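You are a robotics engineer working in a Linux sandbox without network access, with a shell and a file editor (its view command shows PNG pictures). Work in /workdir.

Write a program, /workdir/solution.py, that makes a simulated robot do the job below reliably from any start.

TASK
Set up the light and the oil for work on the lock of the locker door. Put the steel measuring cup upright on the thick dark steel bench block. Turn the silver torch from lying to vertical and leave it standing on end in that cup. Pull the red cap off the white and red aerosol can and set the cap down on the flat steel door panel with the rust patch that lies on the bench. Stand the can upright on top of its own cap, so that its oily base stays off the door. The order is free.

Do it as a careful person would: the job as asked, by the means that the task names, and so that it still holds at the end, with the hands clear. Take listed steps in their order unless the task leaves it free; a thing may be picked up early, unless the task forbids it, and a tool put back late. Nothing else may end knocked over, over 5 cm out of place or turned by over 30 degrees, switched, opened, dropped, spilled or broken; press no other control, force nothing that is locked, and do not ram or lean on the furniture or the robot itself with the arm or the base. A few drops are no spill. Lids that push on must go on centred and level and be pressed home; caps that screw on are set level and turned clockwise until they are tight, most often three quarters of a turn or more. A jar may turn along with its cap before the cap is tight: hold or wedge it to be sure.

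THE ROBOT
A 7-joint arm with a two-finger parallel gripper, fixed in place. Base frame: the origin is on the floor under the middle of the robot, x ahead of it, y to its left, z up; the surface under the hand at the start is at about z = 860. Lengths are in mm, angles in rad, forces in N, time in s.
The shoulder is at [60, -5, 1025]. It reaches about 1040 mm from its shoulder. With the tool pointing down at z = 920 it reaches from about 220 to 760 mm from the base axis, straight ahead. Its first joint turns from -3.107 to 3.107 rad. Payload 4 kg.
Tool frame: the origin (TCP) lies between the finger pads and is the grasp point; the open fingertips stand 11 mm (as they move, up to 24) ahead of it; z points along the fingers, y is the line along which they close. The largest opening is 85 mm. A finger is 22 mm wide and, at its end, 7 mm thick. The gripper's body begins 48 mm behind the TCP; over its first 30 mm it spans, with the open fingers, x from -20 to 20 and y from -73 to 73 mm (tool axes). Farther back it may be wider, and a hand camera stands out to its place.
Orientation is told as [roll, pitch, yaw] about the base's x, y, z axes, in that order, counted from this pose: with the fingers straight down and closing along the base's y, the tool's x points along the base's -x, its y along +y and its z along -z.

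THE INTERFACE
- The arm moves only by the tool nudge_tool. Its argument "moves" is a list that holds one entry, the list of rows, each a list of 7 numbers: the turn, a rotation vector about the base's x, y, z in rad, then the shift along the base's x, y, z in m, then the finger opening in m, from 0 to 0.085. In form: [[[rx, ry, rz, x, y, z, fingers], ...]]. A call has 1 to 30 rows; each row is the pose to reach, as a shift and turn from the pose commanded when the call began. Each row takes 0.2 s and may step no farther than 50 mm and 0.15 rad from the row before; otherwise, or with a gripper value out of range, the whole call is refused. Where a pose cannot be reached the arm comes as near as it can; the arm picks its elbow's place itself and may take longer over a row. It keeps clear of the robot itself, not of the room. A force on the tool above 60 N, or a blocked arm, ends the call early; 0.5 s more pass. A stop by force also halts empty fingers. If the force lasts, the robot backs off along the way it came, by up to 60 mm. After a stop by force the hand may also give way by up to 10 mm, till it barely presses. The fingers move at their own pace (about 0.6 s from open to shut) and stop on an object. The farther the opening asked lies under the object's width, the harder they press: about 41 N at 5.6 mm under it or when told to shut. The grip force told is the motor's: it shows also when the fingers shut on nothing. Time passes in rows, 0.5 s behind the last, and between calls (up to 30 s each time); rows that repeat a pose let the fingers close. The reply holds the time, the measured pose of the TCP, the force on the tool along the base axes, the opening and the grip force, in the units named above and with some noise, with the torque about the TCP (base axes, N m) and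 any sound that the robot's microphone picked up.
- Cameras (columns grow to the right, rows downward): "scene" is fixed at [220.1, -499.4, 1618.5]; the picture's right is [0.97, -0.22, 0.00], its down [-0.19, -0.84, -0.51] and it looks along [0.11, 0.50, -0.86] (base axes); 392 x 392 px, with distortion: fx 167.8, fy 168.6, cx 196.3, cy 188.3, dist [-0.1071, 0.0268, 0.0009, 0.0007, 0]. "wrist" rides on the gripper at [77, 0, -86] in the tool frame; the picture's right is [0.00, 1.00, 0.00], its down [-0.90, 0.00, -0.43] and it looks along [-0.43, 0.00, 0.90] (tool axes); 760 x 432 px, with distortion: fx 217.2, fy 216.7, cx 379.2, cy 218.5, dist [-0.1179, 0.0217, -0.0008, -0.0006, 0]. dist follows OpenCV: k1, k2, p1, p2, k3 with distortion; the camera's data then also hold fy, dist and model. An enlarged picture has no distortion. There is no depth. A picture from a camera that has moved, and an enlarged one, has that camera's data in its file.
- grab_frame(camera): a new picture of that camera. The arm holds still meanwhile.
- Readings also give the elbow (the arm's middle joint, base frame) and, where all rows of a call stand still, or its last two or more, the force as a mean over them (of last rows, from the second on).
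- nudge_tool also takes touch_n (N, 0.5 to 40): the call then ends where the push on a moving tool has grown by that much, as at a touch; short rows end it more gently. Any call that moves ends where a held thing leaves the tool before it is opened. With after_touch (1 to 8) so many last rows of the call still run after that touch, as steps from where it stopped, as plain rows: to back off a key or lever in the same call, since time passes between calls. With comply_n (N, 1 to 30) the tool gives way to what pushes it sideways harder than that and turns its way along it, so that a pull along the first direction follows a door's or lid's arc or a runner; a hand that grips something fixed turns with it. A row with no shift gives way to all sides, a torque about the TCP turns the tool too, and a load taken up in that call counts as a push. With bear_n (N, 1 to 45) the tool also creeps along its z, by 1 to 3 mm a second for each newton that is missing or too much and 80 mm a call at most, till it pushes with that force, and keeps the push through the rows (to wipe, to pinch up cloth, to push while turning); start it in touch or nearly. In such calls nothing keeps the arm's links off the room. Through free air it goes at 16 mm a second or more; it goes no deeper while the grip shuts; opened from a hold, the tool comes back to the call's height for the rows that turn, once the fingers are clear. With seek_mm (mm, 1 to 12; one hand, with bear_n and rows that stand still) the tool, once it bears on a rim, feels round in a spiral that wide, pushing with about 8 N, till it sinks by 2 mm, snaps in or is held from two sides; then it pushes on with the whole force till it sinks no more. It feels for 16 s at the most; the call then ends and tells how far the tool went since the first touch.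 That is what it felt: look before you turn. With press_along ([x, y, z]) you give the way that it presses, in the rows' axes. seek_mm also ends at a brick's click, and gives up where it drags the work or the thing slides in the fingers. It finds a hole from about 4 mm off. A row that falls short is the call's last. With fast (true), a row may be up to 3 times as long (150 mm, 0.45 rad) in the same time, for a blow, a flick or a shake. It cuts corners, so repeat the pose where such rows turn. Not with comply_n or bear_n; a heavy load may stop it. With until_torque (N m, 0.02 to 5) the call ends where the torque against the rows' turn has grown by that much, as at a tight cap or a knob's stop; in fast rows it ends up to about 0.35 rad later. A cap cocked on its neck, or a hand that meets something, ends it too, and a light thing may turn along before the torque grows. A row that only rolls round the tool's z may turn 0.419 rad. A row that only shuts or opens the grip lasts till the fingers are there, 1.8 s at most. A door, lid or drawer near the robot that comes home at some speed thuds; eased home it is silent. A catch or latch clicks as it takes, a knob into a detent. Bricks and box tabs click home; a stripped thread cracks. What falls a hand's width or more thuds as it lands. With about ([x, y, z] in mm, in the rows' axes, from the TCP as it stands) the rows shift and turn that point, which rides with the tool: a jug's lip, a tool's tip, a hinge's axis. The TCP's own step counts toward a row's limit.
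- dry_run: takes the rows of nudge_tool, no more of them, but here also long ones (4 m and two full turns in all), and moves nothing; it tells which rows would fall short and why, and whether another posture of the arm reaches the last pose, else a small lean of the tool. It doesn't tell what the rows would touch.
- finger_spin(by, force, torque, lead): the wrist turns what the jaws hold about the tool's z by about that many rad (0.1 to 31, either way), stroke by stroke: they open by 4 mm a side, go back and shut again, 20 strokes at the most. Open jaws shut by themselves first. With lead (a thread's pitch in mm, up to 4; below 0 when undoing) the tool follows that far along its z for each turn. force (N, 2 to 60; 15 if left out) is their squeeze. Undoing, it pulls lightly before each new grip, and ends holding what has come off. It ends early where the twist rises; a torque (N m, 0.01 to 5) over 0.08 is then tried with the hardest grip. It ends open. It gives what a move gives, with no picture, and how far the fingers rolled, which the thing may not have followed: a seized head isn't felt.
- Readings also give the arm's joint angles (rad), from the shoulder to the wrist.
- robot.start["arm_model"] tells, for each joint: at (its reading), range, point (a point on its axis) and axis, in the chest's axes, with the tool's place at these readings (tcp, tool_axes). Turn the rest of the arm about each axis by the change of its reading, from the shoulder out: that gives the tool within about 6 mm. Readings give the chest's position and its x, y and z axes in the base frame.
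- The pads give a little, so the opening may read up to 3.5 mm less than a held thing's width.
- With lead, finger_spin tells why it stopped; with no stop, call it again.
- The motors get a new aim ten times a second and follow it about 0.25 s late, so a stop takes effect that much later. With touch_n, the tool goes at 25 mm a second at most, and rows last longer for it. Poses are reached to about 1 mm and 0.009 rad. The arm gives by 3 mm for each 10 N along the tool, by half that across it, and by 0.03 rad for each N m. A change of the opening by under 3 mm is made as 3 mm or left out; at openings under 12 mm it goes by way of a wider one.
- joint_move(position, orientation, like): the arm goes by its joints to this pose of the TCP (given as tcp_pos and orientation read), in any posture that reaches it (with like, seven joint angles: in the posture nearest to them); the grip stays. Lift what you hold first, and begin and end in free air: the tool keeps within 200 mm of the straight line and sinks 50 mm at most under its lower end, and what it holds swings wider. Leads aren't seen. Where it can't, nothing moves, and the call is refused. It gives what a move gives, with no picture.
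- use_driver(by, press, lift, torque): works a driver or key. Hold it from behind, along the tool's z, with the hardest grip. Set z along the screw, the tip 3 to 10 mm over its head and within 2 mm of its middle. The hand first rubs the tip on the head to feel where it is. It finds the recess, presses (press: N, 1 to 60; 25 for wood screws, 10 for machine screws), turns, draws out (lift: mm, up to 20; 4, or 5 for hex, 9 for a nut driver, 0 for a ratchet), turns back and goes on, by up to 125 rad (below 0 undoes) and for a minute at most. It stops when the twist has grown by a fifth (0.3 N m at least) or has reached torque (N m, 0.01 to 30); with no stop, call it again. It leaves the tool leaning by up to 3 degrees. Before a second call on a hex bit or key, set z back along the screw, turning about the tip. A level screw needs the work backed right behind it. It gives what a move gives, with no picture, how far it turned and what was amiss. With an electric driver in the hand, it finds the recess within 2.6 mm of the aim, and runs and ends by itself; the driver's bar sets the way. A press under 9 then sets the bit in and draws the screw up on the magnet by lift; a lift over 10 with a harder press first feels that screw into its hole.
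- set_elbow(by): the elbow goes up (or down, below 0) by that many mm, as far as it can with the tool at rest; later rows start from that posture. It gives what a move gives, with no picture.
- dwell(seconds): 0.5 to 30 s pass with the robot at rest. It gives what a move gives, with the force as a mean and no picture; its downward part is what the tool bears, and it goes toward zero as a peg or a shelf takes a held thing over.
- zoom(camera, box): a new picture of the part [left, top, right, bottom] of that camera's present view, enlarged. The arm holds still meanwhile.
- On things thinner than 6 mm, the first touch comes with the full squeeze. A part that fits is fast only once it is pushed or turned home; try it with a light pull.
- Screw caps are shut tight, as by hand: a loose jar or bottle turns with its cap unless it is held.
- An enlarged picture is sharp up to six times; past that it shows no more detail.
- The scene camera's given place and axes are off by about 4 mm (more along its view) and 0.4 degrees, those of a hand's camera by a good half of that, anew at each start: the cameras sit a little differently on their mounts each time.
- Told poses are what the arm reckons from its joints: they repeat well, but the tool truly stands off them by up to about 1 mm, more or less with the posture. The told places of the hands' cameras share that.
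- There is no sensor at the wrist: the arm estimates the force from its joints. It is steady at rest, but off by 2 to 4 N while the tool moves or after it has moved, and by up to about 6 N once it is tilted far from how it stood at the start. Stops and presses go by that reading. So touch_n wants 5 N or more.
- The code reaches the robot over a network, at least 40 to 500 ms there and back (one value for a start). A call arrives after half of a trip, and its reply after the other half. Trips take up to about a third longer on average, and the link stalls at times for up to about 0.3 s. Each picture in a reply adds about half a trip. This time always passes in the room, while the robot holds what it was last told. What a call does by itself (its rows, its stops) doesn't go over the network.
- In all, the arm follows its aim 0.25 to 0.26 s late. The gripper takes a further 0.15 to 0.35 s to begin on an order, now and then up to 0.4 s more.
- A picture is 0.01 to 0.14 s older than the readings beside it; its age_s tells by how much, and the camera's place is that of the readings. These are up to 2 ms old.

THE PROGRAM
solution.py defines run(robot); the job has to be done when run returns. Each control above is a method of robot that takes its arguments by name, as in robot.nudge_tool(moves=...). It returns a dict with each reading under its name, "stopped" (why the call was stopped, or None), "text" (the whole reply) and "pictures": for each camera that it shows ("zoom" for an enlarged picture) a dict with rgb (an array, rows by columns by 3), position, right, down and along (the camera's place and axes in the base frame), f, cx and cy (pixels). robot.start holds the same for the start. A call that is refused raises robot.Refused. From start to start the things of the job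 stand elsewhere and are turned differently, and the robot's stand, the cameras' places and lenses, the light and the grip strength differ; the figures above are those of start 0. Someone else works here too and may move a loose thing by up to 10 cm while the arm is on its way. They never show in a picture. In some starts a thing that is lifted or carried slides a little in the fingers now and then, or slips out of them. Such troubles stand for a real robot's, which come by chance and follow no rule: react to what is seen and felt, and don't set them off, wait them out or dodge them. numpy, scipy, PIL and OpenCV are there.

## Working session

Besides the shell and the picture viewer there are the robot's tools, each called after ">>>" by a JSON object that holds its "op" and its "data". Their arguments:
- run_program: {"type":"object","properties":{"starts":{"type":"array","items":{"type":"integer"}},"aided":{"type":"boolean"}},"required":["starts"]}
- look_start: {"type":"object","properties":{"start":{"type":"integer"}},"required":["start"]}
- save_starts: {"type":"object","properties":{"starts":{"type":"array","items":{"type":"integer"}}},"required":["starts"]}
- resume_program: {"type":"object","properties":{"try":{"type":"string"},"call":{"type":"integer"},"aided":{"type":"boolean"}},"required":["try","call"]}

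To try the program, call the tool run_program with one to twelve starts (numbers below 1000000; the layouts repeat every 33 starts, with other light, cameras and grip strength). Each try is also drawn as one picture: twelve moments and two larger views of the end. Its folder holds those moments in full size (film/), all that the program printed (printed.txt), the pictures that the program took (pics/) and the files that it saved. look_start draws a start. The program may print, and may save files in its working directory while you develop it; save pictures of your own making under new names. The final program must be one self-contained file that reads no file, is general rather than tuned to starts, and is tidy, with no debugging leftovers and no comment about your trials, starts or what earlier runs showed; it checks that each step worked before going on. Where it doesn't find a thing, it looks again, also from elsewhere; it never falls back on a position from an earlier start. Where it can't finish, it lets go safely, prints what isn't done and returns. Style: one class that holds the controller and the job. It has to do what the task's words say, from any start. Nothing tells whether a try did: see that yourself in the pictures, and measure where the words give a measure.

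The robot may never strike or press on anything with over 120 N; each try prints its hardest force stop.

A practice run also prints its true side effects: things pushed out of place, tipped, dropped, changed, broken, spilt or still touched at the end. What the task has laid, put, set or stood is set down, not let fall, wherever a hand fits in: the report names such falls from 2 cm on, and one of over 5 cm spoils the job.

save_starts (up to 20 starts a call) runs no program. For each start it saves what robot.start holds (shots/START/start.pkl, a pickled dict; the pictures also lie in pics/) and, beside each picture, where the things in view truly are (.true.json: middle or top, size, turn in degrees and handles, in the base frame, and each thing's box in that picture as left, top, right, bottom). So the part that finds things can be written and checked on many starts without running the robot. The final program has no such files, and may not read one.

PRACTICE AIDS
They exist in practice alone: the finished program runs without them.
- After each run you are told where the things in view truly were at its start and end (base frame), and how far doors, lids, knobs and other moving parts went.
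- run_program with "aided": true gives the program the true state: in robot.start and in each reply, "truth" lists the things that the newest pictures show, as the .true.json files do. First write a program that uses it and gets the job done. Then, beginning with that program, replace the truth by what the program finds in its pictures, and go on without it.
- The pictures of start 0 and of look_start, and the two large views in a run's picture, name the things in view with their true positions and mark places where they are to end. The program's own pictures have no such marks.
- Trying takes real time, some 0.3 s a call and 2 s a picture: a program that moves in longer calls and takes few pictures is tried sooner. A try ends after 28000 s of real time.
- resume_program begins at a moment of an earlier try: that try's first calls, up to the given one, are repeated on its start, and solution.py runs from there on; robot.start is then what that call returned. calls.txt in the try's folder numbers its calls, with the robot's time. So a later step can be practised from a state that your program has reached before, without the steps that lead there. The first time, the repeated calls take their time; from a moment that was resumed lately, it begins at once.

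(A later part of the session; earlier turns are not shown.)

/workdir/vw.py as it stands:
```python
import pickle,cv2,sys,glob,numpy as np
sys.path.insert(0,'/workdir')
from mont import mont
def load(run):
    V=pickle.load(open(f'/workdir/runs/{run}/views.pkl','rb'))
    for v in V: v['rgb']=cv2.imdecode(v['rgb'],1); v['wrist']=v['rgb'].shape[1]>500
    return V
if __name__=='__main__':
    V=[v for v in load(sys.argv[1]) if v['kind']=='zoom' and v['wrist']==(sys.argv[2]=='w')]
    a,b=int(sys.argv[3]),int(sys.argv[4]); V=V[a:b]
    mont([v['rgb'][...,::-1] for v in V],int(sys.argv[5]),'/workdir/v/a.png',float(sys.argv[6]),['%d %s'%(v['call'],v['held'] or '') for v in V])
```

```bash
cd /workdir && cat parts/c_see.py
```

```text
OFFSETS = np.arange(-26, 26.1, 0.5)     # where edges are sought across an outline, in pixels
FLAT = np.array([1, 1, 0, 0, 0, 0.015])  # how a thing may move on a level surface


def make_view(picture, spheres, mount):
    """An undistorted picture, made ready for finding colours and edges."""
    rgb = cv2.GaussianBlur(picture["rgb"].astype(np.float32), (0, 0), 0.9)
    colour = rgb @ np.array([[1 / 3, 1.5, 0.75], [1 / 3, -1.5, 0.75], [1 / 3, 0, -1.5]], np.float32)
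    bright = colour[..., :1] + 12
    level = cv2.GaussianBlur(bright, (0, 0), 5)[..., None]
    slopes = [cv2.Sobel(colour, -1, *way, scale=1 / 8) / level for way in ((1, 0), (0, 1))]
    pose = shift(*picture["position"])
    pose[:3, :3] = Rotation.from_matrix(np.c_[picture["right"], picture["down"], picture["along"]]).as_matrix()
    return {"told": pose, "pose": pose @ mount, "spheres": spheres, "f": picture["f"],
            "middle": np.array([picture["cx"], picture["cy"]]), "size": np.array(rgb.shape[1::-1]),
            "colour": colour, "slopes": slopes,
            "tint": np.dstack([rgb[..., 0] - rgb[..., 1], rgb[..., 0] - rgb[..., 2]]) / bright,
            "grain": 0.008 + 1.5 * np.median(np.linalg.norm(slopes[0], axis=-1))}


def project(view, points):
    """Pixels and depths of points, and which of them lie inside the picture."""
    local = (points - view["pose"][:3, 3]) @ view["pose"][:3, :3]
    depth = np.maximum(local[..., 2], 10)
    pixels = view["middle"] + view["f"] * local[..., :2] / depth[..., None]
    return pixels, depth, (depth > 10) & ((pixels > 3) & (pixels < view["size"] - 4)).all(-1)


def sample(image, pixels):
    return cv2.remap(image, pixels.astype(np.float32), None, cv2.INTER_LINEAR, borderMode=cv2.BORDER_REPLICATE)


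def outline(view, name, things):
    """Visible points on a thing's outline, with the outward direction of each in the picture."""
    points, normals = [np.zeros((0, 3))], [np.zeros((0, 2))]
    for part in SHAPES[name]:
        corners = apply(things[name], part)
        pixels, depth, _ = project(view, corners)
        if depth.min() <= 10:
            corners, pixels = corners[depth > 10], pixels[depth > 10]
        if len(corners) < 3:
            continue
        hull = cv2.convexHull(pixels.astype(np.float32), returnPoints=False)[:, 0]
        hull = np.r_[hull, hull[0]]
        sides = np.diff(pixels[hull], axis=0)
        lengths = np.linalg.norm(sides, axis=1) + 1e-9
        ends = np.r_[0, np.cumsum(lengths)]
        marks = np.arange(0, ends[-1] - 0.5, np.clip(ends[-1] / 100, 2.5, 12))
        side = np.searchsorted(ends, marks, "right") - 1
        points.append(np.stack([np.interp(marks, ends, column) for column in corners[hull].T], -1))
        normals.append(sides[side, ::-1] * (1, -1) / lengths[side, None])
    points, normals = np.vstack(points), np.vstack(normals)
    seen = project(view, points)[2]
    seen[seen] = ~hidden(view["pose"][:3, 3], points[seen], view["spheres"], things)
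    return points[seen], normals[seen]


def edges(view, name, points, normals):
    """For each outline point, how clear an edge lies at each offset across the outline."""
    pixels, depth, _ = project(view, points)
    spots = pixels[:, None] + normals[:, None] * OFFSETS[:, None]
    dx, dy = (sample(slope, spots) for slope in view["slopes"])
    nx, ny = normals.T[:, :, None, None]
    across, along = dx * nx + dy * ny, dy * nx - dx * ny
    if name == "cap":
        across, along = np.minimum(across[..., 1:2], 0) / 2, along[..., 1:2] / 2
    across, along = (across ** 2).sum(-1), (along ** 2).sum(-1)
    clear = np.maximum(across - along, 0) / (across + along + view["grain"] ** 2)
    if name != "cap":
        browner = gaussian_filter1d(sample(view["tint"], spots)[..., 1], 3.0, order=1)
        clear *= np.clip(0.75 + 20 * browner, 0.5, 1.0)
    steep = gaussian_filter1d(across, 1.0)
    clear[:, 1:-1] *= (steep[:, 1:-1] >= steep[:, 2:]) & (steep[:, 1:-1] > steep[:, :-2])
    clear[:, [0, -1]] = 0
    slant = -((pixels - view["middle"]) * normals).sum(-1) / view["f"]
    pull = np.c_[normals, slant] @ view["pose"][:3, :3].T * (view["f"] / depth)[:, None]
    return clear, pull


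def leverage(frame, points, pull):
    """How far outline points move across the outline for each shift and turn of a frame."""
    return np.hstack([pull @ frame[:3, :3], np.cross(points - frame[:3, 3], pull) @ frame[:3, :3]])


def agreement(clear, moves, width):
    """How well each outline point lies on an edge, once moved by so many pixels."""
    near = np.exp(-0.5 * ((OFFSETS[:, None] - OFFSETS) / width) ** 2)
    table = np.minimum(clear @ near, clear.max(-1, keepdims=True))
    columns = np.clip(np.rint((moves - OFFSETS[0]) * 2).astype(int), 0, len(OFFSETS) - 1)
    return table[np.arange(len(clear)), columns]


def settle(effect, clear, search, width=1.5):
    """The mix of motions that best lays an outline on edges; effect tells what each one does."""
    mix = np.zeros(effect.shape[1])
    random = np.random.default_rng(0)
    for scale, blur in ((1.0, 2.0), (0.4, 1.5), (0.15, 1.0))[:3 * search]:
        trials = mix + scale * random.normal(size=(1500, len(mix))) * random.random((1500, 1)) * 1.6
        mix = trials[np.argmax(agreement(clear, trials @ effect.T, blur).mean(-1) - 0.004 * (trials ** 2).sum(-1))]
    for width in np.geomspace(width, 1.0, 10):
        weights = clear * np.exp(-0.5 * ((OFFSETS - (effect @ mix)[:, None]) / width) ** 2)
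        total = weights.sum(-1) + 1e-9
        trust = effect.T * total / (total + 0.2) / 4
        mix = np.linalg.solve(trust @ effect + np.eye(len(mix)), trust @ (weights @ OFFSETS / total))
    return mix


def fit(views, name, things, spread, frame=None):
    """Fits a thing's pose to the edges; spread tells how far it may shift and turn in the frame."""
    pose = things[name]
    if frame is None:
        frame = shift(*middle_of(name, pose))
    for search in (True, True, False):
        effects, clears = [], []
        for view in views:
            points, normals = outline(view, name, {**things, name: pose})
            if len(points):
                clear, pull = edges(view, name, points, normals)
                effects.append(leverage(frame, points, pull) * spread)
                clears.append(clear)
        if sum(map(len, clears)) < 15:
            break
        mix = settle(np.vstack(effects), np.vstack(clears), search)
        pose = frame @ twisted(mix * spread) @ np.linalg.inv(frame) @ pose
        spread = spread * 0.6
    return pose


def calibrate(views, things):
    """Fits a camera's mounting error, and the places of the things, to its views."""
    things, mount = dict(things), np.linalg.inv(views[0]["told"]) @ views[0]["pose"]
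    spread = np.array([2.5, 2.5, 2.5, 0.005, 0.005, 0.005])
    for width in (5.0, 3.0, 1.5, 1.2):
        effects, clears = [], []
        frames = {name: shift(*things[name][:3, 3]) for name in things}
        for view in views:
            view["pose"] = view["told"] @ mount
            for name in things:
                points, normals = outline(view, name, things)
                if len(points):
                    clear, pull = edges(view, name, points, normals)
                    own = leverage(frames[name], points, pull) * 5 * FLAT
                    effects.append(np.hstack([-leverage(view["pose"], points, pull) * spread]
                                             + [own * (other == name) for other in things]))
                    clears.append(clear)
        if not effects:
            break
        mix = settle(np.vstack(effects), np.vstack(clears), False, width).reshape(-1, 6)
        mount = mount @ twisted(mix[0] * spread)
        for name, own in zip(things, mix[1:]):
            things[name] = frames[name] @ twisted(own * 5 * FLAT) @ np.linalg.inv(frames[name]) @ things[name]
    return mount, things


def own_colour(name, tint):
    """From 0 to 1, how much a tint is the thing's own: red for the cap, else steel and not wood."""
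    return np.clip((tint[..., 0] - 0.4) / 0.4 if name == "cap" else (0.36 - tint[..., 1]) / 0.26, 0, 1)


def evidence(views, name, things):
    """How far the edges and colours in the views bear out a thing's pose, from 0 to about 1."""
    edge, colour, contrast, count = 0.0, 0.0, 0.0, 0
    for view in views:
        points, normals = outline(view, name, things)
        if len(points):
            clear, pull = edges(view, name, points, normals)
            beside = agreement(clear, np.arange(-12, 13, 2)[:, None] + np.zeros(len(points)), 1.3)
            across = np.r_[-7:-2, 3:8] * np.linalg.norm(pull, axis=1, keepdims=True)
            tint = sample(view["tint"], project(view, points)[0][:, None] + normals[:, None] * across[..., None])
            step = (tint[:, 5:].mean(1) - tint[:, :5].mean(1)) @ ((-2, 0) if name == "cap" else (0, 6))
            edge += (beside[6] - beside.mean(0)).sum()
            colour += own_colour(name, tint[:, :5]).mean(-1).sum()
            contrast += np.clip(step, 0, 1).sum()
            count += len(points)
    return (edge + 0.4 * contrast) / (count + 20) * min(0.2 + 1.2 * colour / max(count, 1), 1)


def can_stayed(before, after, can, lift):
    """Whether the can's side looks more as if it stood still between two views than as if it was lifted."""
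    side = azimuth(before["pose"][:3, 3] - can[:3, 3] + SHOULDER) + np.linspace(-0.8, 0.8, 25)
    points = can[:3, 3] + np.array([[(32 * np.cos(a), 32 * np.sin(a), z) for a in side] for z in range(20, 122, 2)])
    first, stayed, lifted = (np.log(sample(view["colour"], project(view, spots)[0])[..., 0] + 12)
                             for view, spots in ((before, points), (after, points), (after, apply(lift, points))))
    can_stayed.last = np.std(stayed - first), np.std(lifted - first)
    return np.std(stayed - first) < np.std(lifted - first)


def candidates(views, name, pose, reach, count=4):
    """Likely poses of a thing that rests as in the pose, found in a plan of the bench around it."""
    cell = 3.0 if reach < 300 else 4.0
    rest = shift(*-pose[:2, 3]) @ pose
    corners = apply(rest, POINTS[name])
    height = corners[:, 2].max() - 35 * (name == "can") if upright(pose) else corners[:, 2].mean()
    half = int(np.linalg.norm(corners[:, :2], axis=1).max() / cell) + 6
    steps = np.arange(-int(reach / cell) - half, int(reach / cell) + half + 1) * cell
    grid = np.stack(np.broadcast_arrays(pose[0, 3] + steps, pose[1, 3] + steps[:, None], height), -1)
    plan, weight = 0.0, 0.2
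    for view in views:
        pixels, _, seen = project(view, grid)
        seen[seen] = ~hidden(view["pose"][:3, 3], grid[seen], view["spheres"], {})
        colour = sample(view["colour"], pixels)
        dx, dy = (cv2.Sobel(colour, -1, *way, scale=1 / 8) / (colour[..., :1] + 12) for way in ((1, 0), (0, 1)))
        total = (dx ** 2 + dy ** 2).sum(-1) + 0.06 ** 2
        plan = plan + seen[..., None] * np.dstack([(dx ** 2 - dy ** 2).sum(-1) / total, (2 * dx * dy).sum(-1) / total,
                                                   own_colour(name, sample(view["tint"], pixels)) - 0.5])
        weight = weight + seen[..., None]
    plan = (plan / weight).astype(np.float32)
    yaws = around(1 if name in ("cap", "can", "torch") and upright(pose) else 48)
    yaws, scores = yaws[:24] - np.pi / 2 if name in SLABS else yaws, []
    for yaw in yaws:
        mask = np.zeros((2 * half + 1,) * 2, np.uint8)
        for part in SHAPES[name]:
            flat = (apply(turn("Z", yaw) @ rest, part)[:, :2] / cell + half) * 16
            cv2.fillConvexPoly(mask, cv2.convexHull(flat.astype(np.int32)), 1, shift=4)
        ring = cv2.dilate(mask, cv2.getStructuringElement(cv2.MORPH_ELLIPSE, (9, 9))) - mask
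        dy, dx = np.gradient(cv2.GaussianBlur(mask.astype(np.float32), (0, 0), 0.8))
        steep = np.hypot(dx, dy) + 1e-9
        kernels = ((dx ** 2 - dy ** 2) / steep / steep.sum(), 2 * dx * dy / steep / steep.sum(),
                   0.7 * (mask / mask.sum() - ring / ring.sum()))
        scores.append(sum(cv2.filter2D(plan[..., i], -1, kernel) for i, kernel in enumerate(kernels)))
    scores = np.array(scores)[:, half:-half, half:-half]
    grid, found = grid[half:-half, half:-half], []
    for _ in range(count):
        index, row, column = np.unravel_index(scores.argmax(), scores.shape)
        found.append((scores.max(), shift(*grid[row, column, :2]) @ turn("Z", yaws[index]) @ rest))
        similar = np.cos(yaws - yaws[index]) > (-2 if name in SLABS else 0)
        scores[similar[:, None, None] & (np.linalg.norm(grid - grid[row, column], axis=-1) < 45)] = -9
    return found
```

```bash
cd /workdir && wc parts/*; sed -n 1,330p parts/d_job.py
```

```text
  105   589  4081 parts/a_head.py
  106   804  5113 parts/b_shapes.py
  230  1638 12631 parts/c_see.py
  544  3167 28451 parts/d_job.py
  985  6198 50276 total


class Job:
    """Drives the arm through the job. A step that goes wrong raises RuntimeError."""

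    def __init__(self, robot):
        self.robot = robot
        self.things = {}        # name -> pose
        self.homes = {}         # name -> pose when first seen
        self.placed = set()     # names of the things that were set down in their places
        self.capped = True      # whether the cap sits on the can
        self.held = None        # name of the thing in the fingers
        self.in_hand = None     # its pose in the tool frame
        self.walls = []         # (point, normal) of planes that the hand stays in front of
        self.mount = np.eye(4)  # how the hand's camera sits off its told place
        self.opening = OPEN
        self.note(robot.start)
        self.look()

    # ---------------------------------------------------------------- moving the arm

    def note(self, reply):
        self.reply = reply
        self.tool = (shift(*reply["tcp_pos"]) @ turn("ZYX", *reply["orientation"][::-1])
                     @ np.diag([-1.0, 1, -1, 1]))
        if self.held:
            self.things[self.held] = self.tool @ self.in_hand

    def rows(self, poses, **settings):
        """Runs tool poses as rows. Tells whether a touch ended them."""
        poses = [step for a, b in zip([self.tool, *poses], poses) for step in between(a, b, 48, 0.145)]
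        for first in range(0, len(poses), 30):
            part = poses[first:first + 30]
            rows = [[*Rotation.from_matrix(pose[:3, :3] @ self.tool[:3, :3].T).as_rotvec(),
                     *(pose[:3, 3] - self.tool[:3, 3]) / 1000, self.opening / 1000] for pose in part]
            self.note(self.robot.nudge_tool(moves=[np.array(rows).tolist()], **settings))
            stopped = self.reply["stopped"] or ""
            if self.held and ("left the tool" in stopped or self.reply["width"] < WIDTH[self.held]):
                name, self.held = self.held, None
                raise RuntimeError(f"the {name} has left the fingers")
            if "as much as was asked" in stopped:
                return True
            if stopped and gap(self.tool, part[-1])[0] > 4:
                raise RuntimeError(f"the arm {stopped}")
        return False

    def fingers(self, opening):
        self.opening = min(opening, OPEN)
        self.rows([self.tool] * 2)

    @staticmethod
    def reachable(pose):
        """The pose, leaned away from the robot as far as it takes to reach out to it."""
        heading, leans = azimuth(pose[:3, 3]), np.arange(0, 0.9, 0.005)
        leaned = turn("ZYZ", heading, -leans, -heading) @ pose
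        leaned[:, :3, 3] = pose[:3, 3]
        joints = joints_of(leaned)
        excess = 9 * (joints[:, 2] < JOINT_LOW[2]) + np.maximum(joints[:, 4] - JOINT_HIGH[4], 0)
        return leaned[np.argmin(excess + 0.6 * leans)]

    def straight(self, goal, step=20.0, **settings):
        """Moves the TCP along a line. Tells whether a touch ended the move."""
        return self.rows([self.reachable(pose) for pose in between(self.tool, goal, step, 0.05)], **settings)

    def clearance(self, poses, opening, skip=(), load=None, floor=BENCH + CLUTTER):
        """Least distance of the hand, and of a load in it, from all that is known."""
        middles, radii = hand_spheres(opening)
        if load is not None:
            middles, radii = np.vstack([middles, load]), np.r_[radii, np.zeros(len(load))]
        points = apply(poses, middles)
        floors = np.where(radii > 15, BENCH + CLUTTER, floor)
        free = np.minimum(points[..., 2] - floors, np.linalg.norm(points[..., :2] - SHOULDER[:2], axis=-1) - 90)
        for point, normal in self.walls:
            free = np.minimum(free, (points - point) @ normal)
        for name, pose in self.things.items():
            if name not in skip:
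                free = np.minimum(free, distance_to(name, pose, points))
        return (free - radii).min(-1)

    def room(self, poses):
        """The clearance of the hand as it is, with what it holds."""
        if self.held:
            return self.clearance(poses, self.reply["width"], (self.held,), apply(self.in_hand, POINTS[self.held][::2]))
        return self.clearance(poses, max(self.opening, self.reply["width"]))

    def travel(self, goal):
        """Goes to a pose by the joints, on the lowest way that is clear."""
        goal, ways = self.reachable(goal), []
        for rise in (0, 25, 50, 80, 120, 170, 230):
            top = min(self.tool[2, 3], goal[2, 3]) + rise
            stops = [self.tool] + [self.reachable(shift(z=top - end[2, 3]) @ end) if top > end[2, 3] else end
                                   for end in (self.tool, goal)] + [goal]
            joints = joints_of(np.array(stops))
            joints[1:] = np.clip(joints[1:], JOINT_LOW, JOINT_HIGH)
            way = pose_of(np.vstack([np.linspace(a, b, 60) for a, b in zip(joints, joints[1:])]))
            free = self.room(way)
            wanted = [free[end] - 2 + 0.15 * np.linalg.norm(way[:, :3, 3] - way[end, :3, 3], axis=1) for end in (0, -1)]
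            ways.append((min(np.min(free - np.minimum(np.minimum(*wanted), 18)), 0), -rise, way))
        lack, _, way = max(ways, key=lambda entry: entry[:2])
        if lack < -10:
            raise RuntimeError("there is no clear way")
        pace = (30, 0.1) if self.held else (42, 0.13)
        reached = np.r_[0, np.cumsum(np.max(np.array([gap(a, b) for a, b in zip(way, way[1:])]) / pace, axis=1))]
        count, ease = int(reached[-1]) + 4, min(0.9, reached[-1] / 2)
        marks = np.interp(np.arange(count) + 1, [0, 2, count - 2, count], [0, ease, reached[-1] - ease, reached[-1]])
        self.rows(list(pose_of(np.stack([np.interp(marks, reached, angles) for angles in joints_of(way).T], -1))))

    def unwind(self, goal):
        """Goes to a pose high over the bench and takes the plain posture there."""
        angles = Rotation.from_matrix(goal[:3, :3] @ np.diag([-1.0, 1, -1])).as_euler("xyz")
        self.note(self.robot.joint_move(position=goal[:3, 3].tolist(), orientation=angles.tolist(),
                                        like=np.insert(joints_of(goal), 2, 0).tolist()))

    # ---------------------------------------------------------------- looking

    def picture(self, camera):
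        height, width = self.robot.start["pictures"][camera]["rgb"].shape[:2]
        return self.robot.zoom(camera=camera, box=[0, 0, width, height])["pictures"]["zoom"]

    def spheres(self, tool):
        middles, radii = hand_spheres(self.reply["width"])
        return apply(tool, middles), radii

    def look(self):
        """Takes a new view with the hand's camera and notes how a held thing sits in the fingers."""
        self.view = make_view(self.picture("wrist"), self.spheres(self.tool), self.mount)
        self.eye = np.linalg.inv(self.tool) @ self.view["pose"]
        if self.held not in (None, "cap"):
            spread = np.array([5, 1.5, 5, 0.05 if self.held == "cup" else 0.008, 0.05, 0.008])
            pose = fit([self.view], self.held, self.things, spread, self.tool)
            if evidence([self.view], self.held, {**self.things, self.held: pose}) > 2 * FAINT:
                self.things[self.held], self.in_hand = pose, np.linalg.inv(self.tool) @ pose
        return self.view

    def possible(self, name, pose):
        """Whether a thing could rest at a pose: borne by something and inside nothing."""
        points, middle = apply(pose, POINTS[name]), middle_of(name, pose)
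        low, high = points[:, 2].min(), points[:, 2].max()
        borne = low < BENCH + 8 or name in SLABS or name == "cap" and self.capped
        for other, where in self.things.items():
            if other not in (name, self.held):
                borne = borne or distance_to(other, where, np.array([*middle[:2], low - 0.5])) < 4
                probes = middle + 0.8 * (points - middle)
                probes[:, 2] = np.clip(apply(where, POINTS[other])[:, 2].max() - 0.5, low + 8, max(high, low + 8))
                nested = {name, other} in ({"cap", "can"}, {"cup", "torch"}) and upright(pose) and upright(where)
                if not nested and distance_to(other, where, probes).min() < 0:
                    return False
        return borne

    def locate(self, views, name, guesses, reach, least=SURE):
        """Finds a thing within reach of the guessed poses; at its known pose the least evidence will do."""
        known = self.things.get(name)
        others = {other: pose for other, pose in self.things.items() if not (self.capped and other == "can")}
        found = []
        self.found = [(0, 0, None)]
        for guess in guesses:
            likely = candidates(views, name, guess, reach)
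            for likeness, start in likely + [(likely[0][0] + 0.25, guess)] * (guess is known):
                if start is known or self.possible(name, start):
                    pose = fit(views, name, {**others, name: start}, 4 * FLAT)
                    sureness = evidence(views, name, {**others, name: pose})
                    self.found.append((sureness + 0.25 * likeness, sureness, pose))
                    if sureness > (least if start is known else SURE):
                        found.append((sureness + 0.25 * likeness, pose if sureness > SURE else known))
        if found:
            self.things[name] = pose = max(found, key=lambda entry: entry[0])[1]
            if name == "cap":
                self.capped = pose[2, 3] > BENCH + CAP_SEAT - 10
                if self.capped:
                    self.things["can"] = pose @ shift(z=-CAP_SEAT)
        return bool(found)

    def spot(self, name, least=SURE):
        """Looks for a thing near its known pose in the last view. Gives how far it has moved."""
        known = self.things[name]
        if not self.locate([self.view], name, [known], 130, least):
            return np.inf
        return apart(name, known, self.things[name])

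    def overviews(self, heading, distance, first_move):
        """Views from high over the bench: round a heading, then on along the bench to the right."""
        for swing, farther, spin in ((0.1, 0, 1.2), (0, 0, 0), (-0.35, 0, -1.2), (-0.8, 70, 0),
                                     (-1.15, 70, 0), (-0.4, 100, 0), (0.2, 100, 0), (0.4, 0, 0.6)):
            pose = (shift(*SHOULDER[:2]) @ turn("Z", heading + swing) @ shift(distance + farther, 0, BENCH + 370)
                    @ facing(spin, 0.3))
            if self.room(self.reachable(pose)) > 20 and (self.walls or swing < 0.15):
                first_move(self.reachable(pose))
                first_move = self.travel
                yield self.look()

    def survey(self):
        """Finds all things, and how the hand's camera sits on its mount."""
        middle = shift(*SHOULDER[:2]) @ turn("Z", azimuth(self.tool[:3, 3])) @ shift(350, 0, BENCH)
        guesses = {"cap": middle @ shift(z=CAP_SEAT), "door": middle, "block": middle, "cup": middle,
                   "torch": middle @ RESTS["torch"][0]}
        scene = make_view(self.picture("scene"), self.spheres(self.tool), np.eye(4))
        likeness, cap = max((candidates([view], "cap", guesses["cap"], 600)[0] for view in (self.view, scene)),
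                            key=lambda entry: entry[0])
        self.first = likeness, cap
        views = []
        for view in self.overviews(azimuth((cap if likeness > 0.55 else self.tool)[:3, 3]), 400, self.unwind):
            views.append(view)
            if len(views) < 4:
                continue
            for name, guess in guesses.items():
                if name == "torch" and self.things:
                    self.align(views)
                if name not in self.things:
                    self.locate(views, name, [guess], 850)
            if "door" in self.things:
                door = self.things["door"]
                behind = door[:3, 1] * np.sign((door[:3, 3] - SHOULDER) @ door[:3, 1])
                left = np.cross([0, 0, 1], behind)
                self.walls = [(door[:3, 3] + TO_CABINET * left, -left), (door[:3, 3] + TO_LOCKER * behind, -behind)]
            if len(self.things) == len(SHAPES):
                break
        self.homes = dict(self.things)

    def align(self, views):
        """Fits the camera's mounting error and the places of the things to views of them at rest."""
        things = {name: pose for name, pose in self.things.items() if name != "can"}
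        self.mount, things = calibrate(views, things)
        self.things.update(things)
        if "cap" in things:
            self.things["can"] = things["cap"] @ shift(z=-CAP_SEAT)

    def search(self, name):
        """Looks from high up for a thing that is not where it was thought to be."""
        last = self.things[name]
        if name == "cap" and self.capped:
            guesses = [shift(*last[:2, 3], BENCH + CAP_SEAT)]
        else:
            levels = [0] + [HEIGHT[slab] for slab in SLABS if name not in SLABS]
            guesses = [shift(*last[:2, 3], BENCH + level) @ rest for level in levels for rest in RESTS[name]]
            if name in ("cap", "can", "torch"):
                other, level = ("can", CAP_SEAT) if name == "cap" else (SUPPORT[name], SEAT[name])
                guesses += [shift(*self.things[other][:3, 3]) @ shift(z=level)] if other in self.things else []
        views = []
        distance = np.clip(np.linalg.norm(last[:2, 3] - SHOULDER[:2]) - 100, 380, 500)
        for view in self.overviews(azimuth(last[:3, 3]), distance, self.travel):
            views.append(view)
            if len(views) >= 3 and self.locate(views, name, guesses, 350 if len(views) < 5 else 700):
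                return
        raise RuntimeError(f"the {name} is nowhere to be seen")

    def in_sight(self, name, tool):
        """The share of a thing that the hand's camera sees from a tool pose."""
        eye, points = tool @ self.eye, apply(self.things[name], SHAPES[name][0])
        others = {other: tool @ self.in_hand if other == self.held else pose
                  for other, pose in self.things.items() if other != name}
        return np.mean(project({**self.view, "pose": eye}, points)[2]
                       & ~hidden(eye[:3, 3], points, self.spheres(tool), others))

    def go_to_see(self, name, poses, costs):
        """Goes to that one of the tool poses which shows a thing best for its cost."""
        poses = np.array([self.reachable(pose) for pose in poses])
        costs = costs + np.minimum(self.strain(poses), 5) + np.maximum(15 - self.room(poses), 0) / 5
        best = min(np.argsort(costs)[:30], key=lambda i: costs[i] - 10 * min(self.in_sight(name, poses[i]), 0.6))
        self.travel(poses[best])
        self.look()

    # ---------------------------------------------------------------- choosing grips and places

    @staticmethod
    def strain(poses):
        """A cost that grows as the joints near their limits; endless past them."""
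        joints = joints_of(poses)
        margin = np.minimum(joints - JOINT_LOW, JOINT_HIGH - joints)
        cost = (np.maximum(0.35 - margin, 0) ** 2).sum(-1) * 8 + 0.15 * np.abs(joints[..., [3, 5]]).sum(-1)
        return np.where(margin.min(-1) > 0, cost, np.inf)

    def crowding(self, poses, name):
        """A cost that grows as the hand, on its way to a grip, nears other things; endless where it meets them."""
        back = np.array([shift(z=-z) for z in (0, 35, 70)])
        skip = (name, "door", self.capped and "can") if name == "cap" else (name,)
        free = self.clearance(poses[:, None] @ back, OPENING[name], skip, floor=BENCH - 8).min(-1)
        return np.where(free > 3, (np.maximum(30 - free, 0) / 15) ** 2, np.inf)

    def grips_of(self, name):
        """Tool poses in the thing's frame, with their costs."""
        spins = (0, np.pi)
        if name == "cap" and upright(self.things[name]):
            return options((shift(z=CAP_GRIP if self.capped else 26) @ facing(a), 0) for a in around(24))
        if name == "cap":
            return options((shift(z=26) @ facing(a, 0.75) @ turn("Z", spin), 0) for a in around(24) for spin in spins)
        if name == "cup":
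            return options((turn("Z", a) @ shift(35, 0, 42) @ facing(side), np.cos(a) / 2)
                           for a in around(24) if np.cos(a) < 0.6 for side in (np.pi / 2, -np.pi / 2))
        if name == "can":
            return options((shift(z=103) @ facing(a, tilt) @ turn("Z", spin) @ shift(z=-3),
                            2 * abs(tilt - 0.9) + 3 * (spin == 0))
                           for a in around(24) for tilt in (0.8, 0.9, 1.05, 1.2) for spin in spins)
        return options((shift(z=87) @ facing(a, tilt) @ turn("Z", spin) @ shift(z=-depth),
                        1.5 * abs(tilt - 1.1) + 0.2 * depth + (spin == 0))
                       for a in around(48) for tilt in (1.0, 1.15, 1.3, 1.45, 1.6, 1.75, 1.95, 2.15)
                       for spin in spins for depth in (6, 8, 10))

    def goals_of(self, name):
        """Poses in which the thing may end, with their costs."""
        seat = self.things[SUPPORT[name]] @ shift(z=SEAT[name])
        heading = azimuth(seat[:3, 3])
        if name == "cap":
            spots = [(seat @ shift(x, y), (x / 120) ** 2 + (y / 50) ** 2)
                     for x in (-70, -35, 0, 35, 70) for y in (-54, -42, -28, 0, 28, 42, 54)]
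            return options((shift(*spot[:3, 3]) @ turn("ZYZ", heading, -lean, a), cost + 40 * lean)
                           for spot, cost in spots for lean in (0, 0.025, 0.05, 0.1, 0.2) for a in around(12))
        return options((shift(*seat[:3, 3]) @ turn("Z", heading + a), (1 - np.cos(a)) * (name == "cup"))
                       for a in around(24))

    def homes_of(self, name):
        """Poses in which the thing may be put back, with their costs."""
        return options((self.homes[name] @ turn("Z", a), 1 - np.cos(a))
                       for a in around(48) if name != "cup" or np.cos(a) > 0.9)

    def plan(self, name, goals, goal_costs):
        """The cheapest pair of a grip and one of the goals for a thing, held or not; None if there is none."""
        if self.held:
            grips, costs = np.linalg.inv(self.in_hand)[None], np.zeros(1)
        else:
            grips, costs = self.grips_of(name)
            costs += self.strain(self.things[name] @ grips) + self.crowding(self.things[name] @ grips, name)
            best = np.argsort(costs)[:100]
            grips, costs = grips[best], costs[best]
        places = goals @ grips[:, None]
        swing = np.abs(joints_of(places) - joints_of(self.things[name] @ grips)[:, None]).sum(-1)
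        total = (costs[:, None] + goal_costs + self.strain(places) + 0.1 * swing).ravel()
        best = np.argsort(total)[:3000]
        total = total[best] + self.crowding(places.reshape(-1, 4, 4)[best], name)
        if not np.isfinite(total.min()):
            return None
```

```bash
cd /workdir && sed -n 330,560p parts/d_job.py; cat dev.py sm.py ov.py ed.py
```

```text
            return None
        grip, goal = divmod(best[total.argmin()], len(goals))
        return grips[grip], goals[goal]

    # ---------------------------------------------------------------- taking and setting down

    def approach(self, name, grip):
        """Brings the open fingers round a thing, looking again on the way. Tells whether it stayed put."""
        self.travel(self.things[name] @ grip @ shift(z=-100))
        self.look()
        moved = self.spot(name)
        if moved == np.inf:
            self.search(name)
        if moved > 20:
            return False
        self.straight(self.things[name] @ grip @ shift(z=-55))
        self.look()
        if self.spot(name) < 10:
            pick = self.things[name] @ grip
            self.straight(pick @ shift(z=-45))
            if not self.straight(pick, step=5, touch_n=TOUCH) or gap(self.tool, pick)[0] < 4:
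                self.look()
                if self.spot(name) < 8:
                    self.straight(pick)
                    return True
        self.straight(self.tool @ shift(z=-70))
        return False

    def grip(self, name):
        in_hand = np.linalg.inv(self.tool) @ self.things[name]
        self.fingers(0.0)
        if self.reply["width"] < WIDTH[name]:
            raise RuntimeError(f"the fingers missed the {name}")
        self.held, self.in_hand = name, in_hand
        self.placed.discard(name)

    def take(self, name):
        self.opening = OPENING[name]
        for _ in range(5):
            plan = self.plan(name, *self.goals_of(name)) or self.plan(name, *self.homes_of(name))
            if not plan:
                raise RuntimeError(f"there is no grip for the {name}")
            if self.approach(name, plan[0]):
                break
        else:
            raise RuntimeError(f"the fingers cannot get round the {name}")
        top = self.tool[2, 3] + LIFT
        if name == "cap" and self.capped:
            self.pull_cap()
        else:
            self.grip(name)
        self.straight(shift(z=top - self.tool[2, 3]) @ self.tool, step=10)
        self.look()

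    def pull_cap(self):
        """Pries the cap off: as the fingers shut on it, their tips push the can's shoulder away."""
        pick = shift(z=BENCH + CAP_SEAT + CAP_GRIP - self.tool[2, 3]) @ self.tool
        for offset in CAP_TRIES:
            self.straight(shift(z=offset) @ pick)
            self.grip("cap")
            if offset > 1 or "pop" in self.reply["text"]:
                before, start = self.look(), self.tool
                self.straight(shift(z=16) @ start, step=3)
                if can_stayed(before, self.look(), self.things["can"], self.tool @ np.linalg.inv(start)):
                    self.capped = False
                    return
                self.straight(shift(z=-1) @ start, step=2, touch_n=TOUCH)
            self.held = None
            self.things["cap"] = self.things["can"] @ shift(z=CAP_SEAT)
            self.fingers(74.0)
        raise RuntimeError("the cap does not come off")

    def carry(self, name):
        """Brings the held thing to where its support is in sight. Gives its goal in the support's frame, if any."""
        below = SUPPORT[name]
        for _ in range(5):
            known, plan = self.things[below], self.plan(name, *self.goals_of(name))
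            if not plan or not self.done(below):
                return None
            grip, goal = plan
            over = shift(z=OVER[name]) @ goal @ grip
            heading = np.arctan2(over[1, 2], over[0, 2])
            self.go_to_see(below, *options(
                (shift(*turn("Z", heading)[:3, :3] @ (-back, side, up)) @ over, np.linalg.norm((back, side, up)) / 100)
                for back in (0, 60, 120, 180) for side in (0, -70, 70, -130, 130) for up in (0, 40)))
            moved = self.spot(below, FAINT)
            if moved < 20 and self.done(below):
                return np.linalg.inv(known) @ goal
            if moved == np.inf:
                self.search(below)
        raise RuntimeError(f"the {below} does not stay in place")

    def put(self, name):
        """Sets the held thing down on its support, aiming anew from each look, and lets go."""
        below, goal = SUPPORT[name], self.carry(name)
        if goal is None:
            self.put_back()
            raise RuntimeError(f"the {name} needs a new grip")

        def place():
            return self.things[below] @ goal @ np.linalg.inv(self.in_hand)

        if gap(self.tool, shift(z=OVER[name]) @ place())[0] > 30:
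            self.travel(shift(z=OVER[name]) @ place())
            self.look()
        self.straight(shift(z=OVER[name]) @ place())
        for tries in range(4):
            self.straight(shift(z=OVER[name] / 2) @ place(), step=10)
            self.look()
            if self.in_sight(below, self.tool) > 0.25 and self.spot(below, FAINT) > 12:
                self.straight(shift(z=OVER[name]) @ self.tool)
                raise RuntimeError(f"the {below} has moved")
            self.straight(shift(z=OVER[name] / 2 - 2) @ place())
            touched = self.straight(shift(z=-10) @ place(), step=2, touch_n=TOUCH)
            self.look()
            offset, angle = gap(self.things[name], self.things[below] @ goal)
            if touched and offset < min(0.6 * PLAY[name], 15) + 2 * tries and angle < 0.05 + 0.03 * tries:
                break
            self.straight(shift(z=10) @ self.tool)
        else:
            self.straight(shift(z=OVER[name]) @ self.tool)
            raise RuntimeError(f"the {name} does not come to stand on the {below}")
        pose = self.things[name]
        self.release(shift(*pose[:2, 3], self.things[below][2, 3] + SEAT[name]) @ level(pose))
        self.check(name)

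    def put_back(self):
        """Sets the held thing down where it was first seen."""
        grip, goal = self.plan(self.held, *self.homes_of(self.held)) or (np.linalg.inv(self.in_hand), self.homes[self.held])
        self.travel(shift(z=LIFT) @ goal @ grip)
        self.straight(shift(z=-15) @ goal @ grip, step=3, touch_n=TOUCH)
        self.release(goal)

    def release(self, pose):
        """Lets the held thing come to rest at a pose, draws the hand back and looks."""
        name, self.held = self.held, None
        self.things[name] = pose
        self.fingers(OPENING[name])
        self.straight(self.tool @ shift(z=-100), step=12)
        self.look()

    def check(self, name):
        """Sees whether a thing that was set down stands in its place, from elsewhere if need be."""
        below = SUPPORT[name]
        self.placed.discard(name)
        if self.spot(name, 2 * FAINT) == np.inf:
            self.go_round(name)
            if self.spot(name, 2 * FAINT) == np.inf:
                self.search(name)
        if self.in_sight(below, self.tool) > 0.25:
            self.spot(below, FAINT)
        self.placed.add(name)
        if not self.done(name):
            self.placed.discard(name)
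            raise RuntimeError(f"the {name} is not in its place")

    def go_round(self, name):
        """Looks at a thing aslant, from another side."""
        middle = middle_of(name, self.things[name])
        poses = np.array([shift(*middle) @ facing(a, 0.7) @ turn("Z", spin) @ shift(z=-190)
                          for a in around(16) for spin in (0, np.pi)])
        swing = np.abs(joints_of(poses) - joints_of(self.tool)).sum(-1)
        self.go_to_see(name, poses, 0.3 * swing + 5 * (swing < 0.8))

    # ---------------------------------------------------------------- the job

    def done(self, name):
        """Whether a thing was set down in its place and, as last seen, still stands there."""
        if name in SLABS:
            return name in self.things
        if name not in self.placed:
            return False
        x, y, z = (np.linalg.inv(self.things[SUPPORT[name]]) @ self.things[name])[:3, 3]
        return upright(self.things[name]) and abs(z - SEAT[name]) < 4 and np.hypot(x, y) < PLAY[name]

    def recover(self, name):
        """Draws the empty hand back after a mishap and looks where the thing is now."""
        if not self.held:
            self.fingers(max(OPENING[name], self.reply["width"]))
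            self.straight(shift(z=30) @ self.tool @ shift(z=-70))
            self.search(name)

    def run(self):
        self.survey()
        mishaps = dict.fromkeys(SUPPORT, 0)
        for _ in range(30):
            due = [name for name, below in SUPPORT.items()
                   if name in self.things and self.done(below) and not self.done(name) and mishaps[name] < 5]
            name = self.held or (due[0] if due else "can")
            try:
                if self.held and name not in due:
                    self.put_back()
                elif due:
                    if not self.held:
                        self.take(name)
                    self.put(name)
                else:
                    if self.done(name):
                        self.go_round(name)
                        self.check(name)
                    break
            except (RuntimeError, self.robot.Refused) as error:
                print(f"While moving the {name}: {error}")
                mishaps[name] += 1
                try:
                    self.recover(name)
                except (RuntimeError, self.robot.Refused) as error:
                    print(f"While looking for the {name}: {error}")
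        for name, below in SUPPORT.items():
            if not self.done(name):
                print(f"Not done: the {name} does not stand on the {below}.")


def run(robot):
    Job(robot).run()
import sys, pickle, builtins, traceback, os
sys.path.insert(0,'/workdir')
import numpy as np
from core import *
import core
_log=open('log.txt','a',buffering=1)
def log(*a): builtins.print(*a,file=_log)
NAMES={'measuring cup':'cup','steel bench block':'block','torch':'torch','penetrating oil can':'can','locker box door panel':'door','lid':'cap'}
def tpose(t):
    n=NAMES[t['name']]; c=np.array(t['centre'],float); y=np.radians(t['yaw'])
    if n=='door': return shift(c[0],c[1],c[2]-10)@turn('ZYZ',y,0,0)
    if n=='cup': return shift(*c)@turn('ZYZ',y,0,0)@shift(-43.5,0,-26)
    if n=='torch':
        if c[2]<935 and t['tilt']>10: return shift(c[0],c[1],879)@turn('ZY',y,np.pi/2-0.055)@shift(0,0,-83.5)
        return shift(*c)@turn('ZY',y,-np.radians(t['tilt']))@shift(z=-3)@turn('Y',np.pi/2-0.055)@shift(0,0,-83.5)
    return shift(*c)@turn('ZYZ',y,0,0)@shift(z=-HEIGHT[n]/2)
SKIP=('time','tcp_pos','orientation','wrist_force','ft_torque','width','grasp_force','joint angles','elbow','chest position','chest axes','mean force',"joints allow a turn about the tool's z of")
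class Spy:
    def __init__(s,robot):
        s.r=robot; s.start=robot.start; s.Refused=robot.Refused; s.job=None; s.n=0; s.inh=(None,0); s.truth={}; s.pics=[]; s.take(robot.start,'start')
    def take(s,r,tag):
        s.moved=''
        for t in r.get('truth',[]):
            if t['name'] in NAMES:
                n=NAMES[t['name']]; o=s.truth.get(n); s.truth[n]=t
                if o and n!=(s.job and s.job.held) and (np.abs(np.subtract(o['centre'],t['centre'])).max()>2 or abs(o['tilt']-t['tilt'])>2 or abs((o['yaw']-t['yaw']+180)%360-180)>(4 if n!='torch' or t['tilt']<60 else 999)):
                    s.moved+=' MOVED %s %s dy%d t%d'%(n,np.subtract(t['centre'],o['centre']).astype(int).tolist(),(t['yaw']-o['yaw']+180)%360-180,t['tilt'])
        now={NAMES[t['name']]:t for t in r.get('truth',[]) if t['name'] in NAMES}
        for k,p in (r.get('pictures') or {}).items():
            s.pics.append(dict(p,kind=k,tag=tag,call=s.n,truth=now,reading={a:(r if 'tcp_pos' in r else s.job.reply if s.job else s.start)[a] for a in ('tcp_pos','orientation','width')},held=s.job and s.job.held,things=s.job and dict(s.job.things),mount=s.job.mount if s.job else np.eye(4)))
        return now
    def __getattr__(s,k):
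        f=getattr(s.r,k)
        def g(**a):
            r=f(**a); s.n+=1
            who=' '.join(x.name for x in traceback.extract_stack()[-6:-1] if x.name not in ('run','rows','<module>','g'))
            now=s.take(r,who)
            if k=='dry_run': return r
            h=s.job and s.job.held; x=''
            if h and h in now:
                T=shift(*r['tcp_pos'])@turn('ZYX',*r['orientation'][::-1])@np.diag([-1.,1,-1,1]) if 'tcp_pos' in r else s.job.tool
                x='| %s in hand %s y%d t%d'%(h,((np.array(now[h]['centre'])-T[:3,3])@T[:3,:3]).round(0),now[h]['yaw'],now[h]['tilt'])
            if h and h in now:
                v=(np.array(now[h]['centre'])-T[:3,3])@T[:3,:3]
                if s.inh[0]==h and np.abs(v-s.inh[1]).max()>2.5: x+=' SLID %s'%(v-s.inh[1]).round(0)
                s.inh=(h,v)
            elif not h: s.inh=(None,0)
            x+=s.moved
            if 'elbow' in r and 'can' in s.truth and s.truth['can']['tilt']<20 and h not in ('can','cap'):
                T=shift(*r['tcp_pos'])@turn('ZYX',*r['orientation'][::-1])@np.diag([-1.,1,-1,1])
                P=np.linspace(T[:3,3]-309*T[:3,2],r['elbow'],12)-s.truth['can']['centre']
                d=np.hypot(np.maximum(np.hypot(P[:,0],P[:,1])-33,0),np.maximum(P[:,2]-81,0)).min()-46
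                if d<50: x+=' FOREARM %d'%d
            if k in ('zoom','grab_frame'): log('%d %s %s'%(s.n,k,a.get('camera')),x)
            else: log('%d t%.0f %s'%(s.n,r['time'],who[-24:]),[round(v) for v in r['tcp_pos'][:2]]+r['tcp_pos'][2:],'q',np.round(r['joint angles'],1).tolist(),'F',[round(v) for v in r['wrist_force']],'w',r['width'],round(r['grasp_force']),(r['stopped'] or '')[:28],x,*[l for l in r['text'].split('\n') if l.split(':')[0] not in SKIP and not l.startswith(('stopped','truth'))])
            return r
        return g
    def save(s):
        import cv2
        for p in s.pics: p['rgb']=cv2.imencode('.png',p['rgb'])[1]
        pickle.dump(s.pics,open('views.pkl','wb'))
def err(n,T,t):
    G=tpose(t); mid=np.array([0,0,HEIGHT[n]/2,1]); d=(T@mid-G@mid)[:3]
    if n in('cap','can','torch'): a=np.degrees(np.arccos(np.clip(T[2,2],-1,1)))-t['tilt'] if n!='torch' else np.degrees(np.arccos(np.clip(T[:3,2]@G[:3,2],-1,1)))
    else:
        a=np.degrees(np.arctan2(T[1,0],T[0,0])-np.arctan2(G[1,0],G[0,0])); p=360 if n=='cup' else 180; a=(a+p/2)%p-p/2
    return d,a
def caller(): return '.'.join(x.name for x in traceback.extract_stack()[-6:-2] if x.name not in ('run','go','<module>','spot','locate','look','_run','main'))
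class Logged(Job):
    def off(s,n):
        t=s.robot.truth.get(n)
        if not t or n not in s.things: return ''
        d,a=err(n,s.things[n],t); return 'err %s %.0f%s'%(d.round(1).tolist(),a,' WRONG' if np.abs(d).max()>6 or abs(a)>8 else '')
    def locate(s,views,n,guesses,reach,least=SURE):
        if reach==850 and n=='cap': log('  SEE first %.2f'%s.first[0],(s.first[1][:2,3]-s.robot.truth['cap']['centre'][:2]).round() if s.robot.truth else '')
        ok=super().locate(views,n,guesses,reach,least); F=sorted(s.found,key=lambda e:-e[0]); b=F[0]
        o=[e for e in F[1:] if e[2] is None or apart(n,e[2],b[2])>12] or [(0,0)]
        log('  SEE',caller(),n,'%.2f m%.2f'%(b[1],b[0]-o[0][0]),s.off(n),'' if ok else 'UNSEEN'); return ok
    def look(s):
        v=super().look()
        if s.held: log('  HAND',caller(),s.held,'%.2f'%evidence([v],s.held,s.things),s.off(s.held))
        return v
    def align(s,views):
        super().align(views); log('  MOUNT',s.mount[:3,3].round(1),*[n+' '+s.off(n) for n in s.things if n!='can'])
    def pull_cap(s):
        try: super().pull_cap()
        finally: log('  PULL',np.round(getattr(core.can_stayed,'last',0),3))
def go(cls,robot):
    core.print=lambda *a:(log('PRINT',*a),builtins.print(*a))
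    spy=Spy(robot); job=cls(spy); spy.job=job
    try: job.run()
    except Exception as e:
        log('FAILED',traceback.format_exc()[-700:]); builtins.print('FAILED',repr(e))
    spy.save()
# one compact summary for each try of a run
import sys,glob,re,numpy as np
for d in sorted(glob.glob('runs/%s_start*'%sys.argv[1]),key=lambda d:int(d.split('start')[1])):
    L=open(d+'/log.txt').read().split('\n'); out=[]; low={}; closes=0
    for l in L:
        l=re.sub(r' q \[[^]]*\]| F \[[^]]*\]|stopped in row','',l).replace(', ',',').strip()
        m=re.match(r'SEE (\S+) (\w+) ([\d.]+) m([-\d.]+)',l)
        if m:
            k=m[2]; low[k]=min(low.get(k,(9,'')),(float(m[3]),m[1].split('.')[-1][:4]))
        if 'pull_cap grip fingers' in l:
            closes+=1
            if 'pop' in l: out.append('pop%d@%s'%(closes,re.search(r',([\d.]+)\]',l)[1]))
        if l.startswith('PULL'): out.append(l)
        if re.search('WRONG|UNSEEN|PRINT|FAILED|Error|FOREARM|left the tool|out of reach|snap|thud',l): out.append('\n   '+l[:150])
        elif 'MOVED' in l and (not re.search(r'(grip|release) fingers',l) or max(map(abs,eval(re.search(r'MOVED \w+ (\[.*?\])',l)[1])))>5): out.append('\n   '+re.sub(r'\[.*?\] +w.*?MOVED','MOVED',l,1)[:130])
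        elif 'SLID' in l: out.append('slid'+l[l.index('|')+1:][:4])
    print(d[5:],' '.join('%s%.2f%s'%(k,*v) for k,v in low.items()),*out[:int(sys.argv[2]) if sys.argv[2:] else 16])
# overlay of the program's belief (at the next picture) or the truth on chosen pictures: run:call:name[:t]
from pv import *
ims=[];lab=[]; cache={}
for a in sys.argv[2:]:
    run,call,name,*o=a.split(':'); V=cache.setdefault(run,None) or [v for v in load(run) if v['wrist'] and v['kind']=='zoom']; cache[run]=V
    i=min(range(len(V)),key=lambda i:abs(V[i]['call']-int(call))); v=V[i]; w=mk(v)
    th={n:tpose(t) for n,t in v['truth'].items()} if o else V[min(i+1,len(V)-1)]['things']
    if not o and v['held'] and v['held'] in th and i+1<len(V): th=dict(th); th[v['held']]=w['tool']@np.linalg.inv(toolof(V[i+1]['reading']))@th[v['held']]
    im=draw(w,th,name.split(','),2); ims.append(im[:760,330:1190]); lab.append('%s %d'%(run[4:],v['call']))
mont(ims,int(sys.argv[1]),'/workdir/v/a.png',min(1,2.1/int(sys.argv[1])),lab)
class Ed:
    def __init__(s,f): s.f='/workdir/'+f; s.t=open(s.f).read()
    def rep(s,a,b):
        assert a in s.t,a
        s.t=s.t.replace(a,b,1); return s
    def cut(s,a,b,new):
        i=s.t.index(a); j=s.t.index(b,i+1) if b else len(s.t); s.t=s.t[:i]+new+s.t[j:]; return s
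    def __enter__(s): return s
    def __exit__(s,e,*a):
        if not e: open(s.f,'w').write(s.t)
```

```bash
cd /workdir && cat pv.py; for s in 2 3 5 10; do echo "== $s"; grep -n "can" runs/020_start$s/log.txt | grep SEE | head -8; done
```

```text
from vw import *
import os,time; os.chdir('/tmp')
from dev import *
def toolof(r): return shift(*r['tcp_pos'])@turn('ZYX',*r['orientation'][::-1])@np.diag([-1.,1,-1,1])
def mk(v):
    T=toolof(v['reading']); m,r=hand_spheres(v['reading']['width'])
    w=make_view(v,(apply(T,m),r),v.get('mount',np.eye(4)) if v['wrist'] else np.eye(4)); w['rgb']=v['rgb']; w['tool']=T; return w
def draw(w,things,names=None,sc=1):
    im=cv2.resize((255*(w['rgb'][...,::-1]/255.)**0.7).astype('u1'),None,fx=sc,fy=sc,interpolation=cv2.INTER_CUBIC)
    for n in names or things:
        p,nr=outline(w,n,things)
        if not len(p): continue
        c,_=edges(w,n,p,nr); a=agreement(c,np.zeros(len(p)),1.0)
        for (u,v),g in zip(project(w,p)[0],a): cv2.circle(im,(int((u+.5)*sc),int((v+.5)*sc)),0 if sc<2 else 1,(0,255,0) if g>.4 else (255,0,255),-1)
    return im
== 2
63:  SEE take.approach can 0.24 m0.19 err [1.1, 0.3, -0.5] 0 UNSEEN
70:  SEE take.approach.search can 0.56 m0.42 err [0.5, -0.1, -0.5] 0 
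73:  SEE take.approach can 0.26 m0.21 err [0.5, -0.1, -0.5] 0 UNSEEN
80:  SEE take.approach.search can 0.56 m0.32 err [0.2, 0.2, -0.5] 0 
83:  SEE take.approach can 0.27 m0.22 err [0.2, 0.2, -0.5] 0 UNSEEN
90:  SEE take.approach.search can 0.54 m0.30 err [0.5, 0.3, -0.5] 0 
93:  SEE take.approach can 0.27 m0.05 err [0.5, 0.3, -0.5] 0 UNSEEN
100:  SEE take.approach.search can 0.54 m0.31 err [0.3, 0.1, -0.5] 0 
== 3
66:  SEE take.approach can 0.24 m0.21 err [-1.0, 0.4, -0.5] 0 UNSEEN
73:  SEE take.approach.search can 0.56 m0.19 err [-0.8, 1.0, -0.5] 0 
76:  SEE take.approach can 0.29 m0.09 err [-0.8, 1.0, -0.5] 0 UNSEEN
83:  SEE take.approach.search can 0.57 m0.19 err [-1.2, 1.1, -0.5] 0 
86:  SEE take.approach can 0.29 m0.26 err [-1.2, 1.1, -0.5] 0 UNSEEN
93:  SEE take.approach.search can 0.57 m0.20 err [-1.1, 1.0, -0.5] 0 
96:  SEE take.approach can 0.29 m0.27 err [-1.1, 1.0, -0.5] 0 UNSEEN
103:  SEE take.approach.search can 0.56 m0.19 err [-1.3, 1.3, -0.5] 0 
== 5
60:  SEE take.approach can 0.34 m0.03 err [10.0, -15.3, -0.5] 0 WRONG 
63:  SEE take.approach can 0.20 m0.09 err [10.0, -15.3, -0.5] 0 WRONG UNSEEN
67:  SEE take.approach can 0.31 m0.28 err [10.0, -15.3, -0.5] 0 WRONG UNSEEN
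74:  SEE take.approach.search can 0.58 m0.21 err [-0.3, 1.3, -0.5] 0 
77:  SEE take.approach can 0.29 m0.06 err [-0.3, 1.3, -0.5] 0 UNSEEN
84:  SEE take.approach.search can 0.55 m0.20 err [-0.7, 1.4, -0.5] 0 
87:  SEE take.approach can 0.29 m0.07 err [-0.7, 1.4, -0.5] 0 UNSEEN
94:  SEE take.approach.search can 0.56 m0.21 err [-0.6, 1.6, -0.5] 0 
== 10
60:  SEE take.approach can 0.40 m0.28 err [12.4, -10.5, -0.5] 0 WRONG 
63:  SEE take.approach can 0.17 m0.08 err [12.4, -10.5, -0.5] 0 WRONG UNSEEN
67:  SEE take.approach can 0.38 m0.32 err [11.1, -9.4, -0.5] 0 WRONG 
70:  SEE take.approach can 0.17 m0.15 err [11.1, -9.4, -0.5] 0 WRONG UNSEEN
74:  SEE take.approach can 0.39 m0.33 err [11.8, -10.1, -0.5] 0 WRONG 
77:  SEE take.approach can 0.16 m0.15 err [11.8, -10.1, -0.5] 0 WRONG UNSEEN
81:  SEE take.approach can 0.40 m0.35 err [11.4, -9.6, -0.5] 0 WRONG 
84:  SEE take.approach can 0.17 m0.08 err [11.4, -9.6, -0.5] 0 WRONG UNSEEN
```

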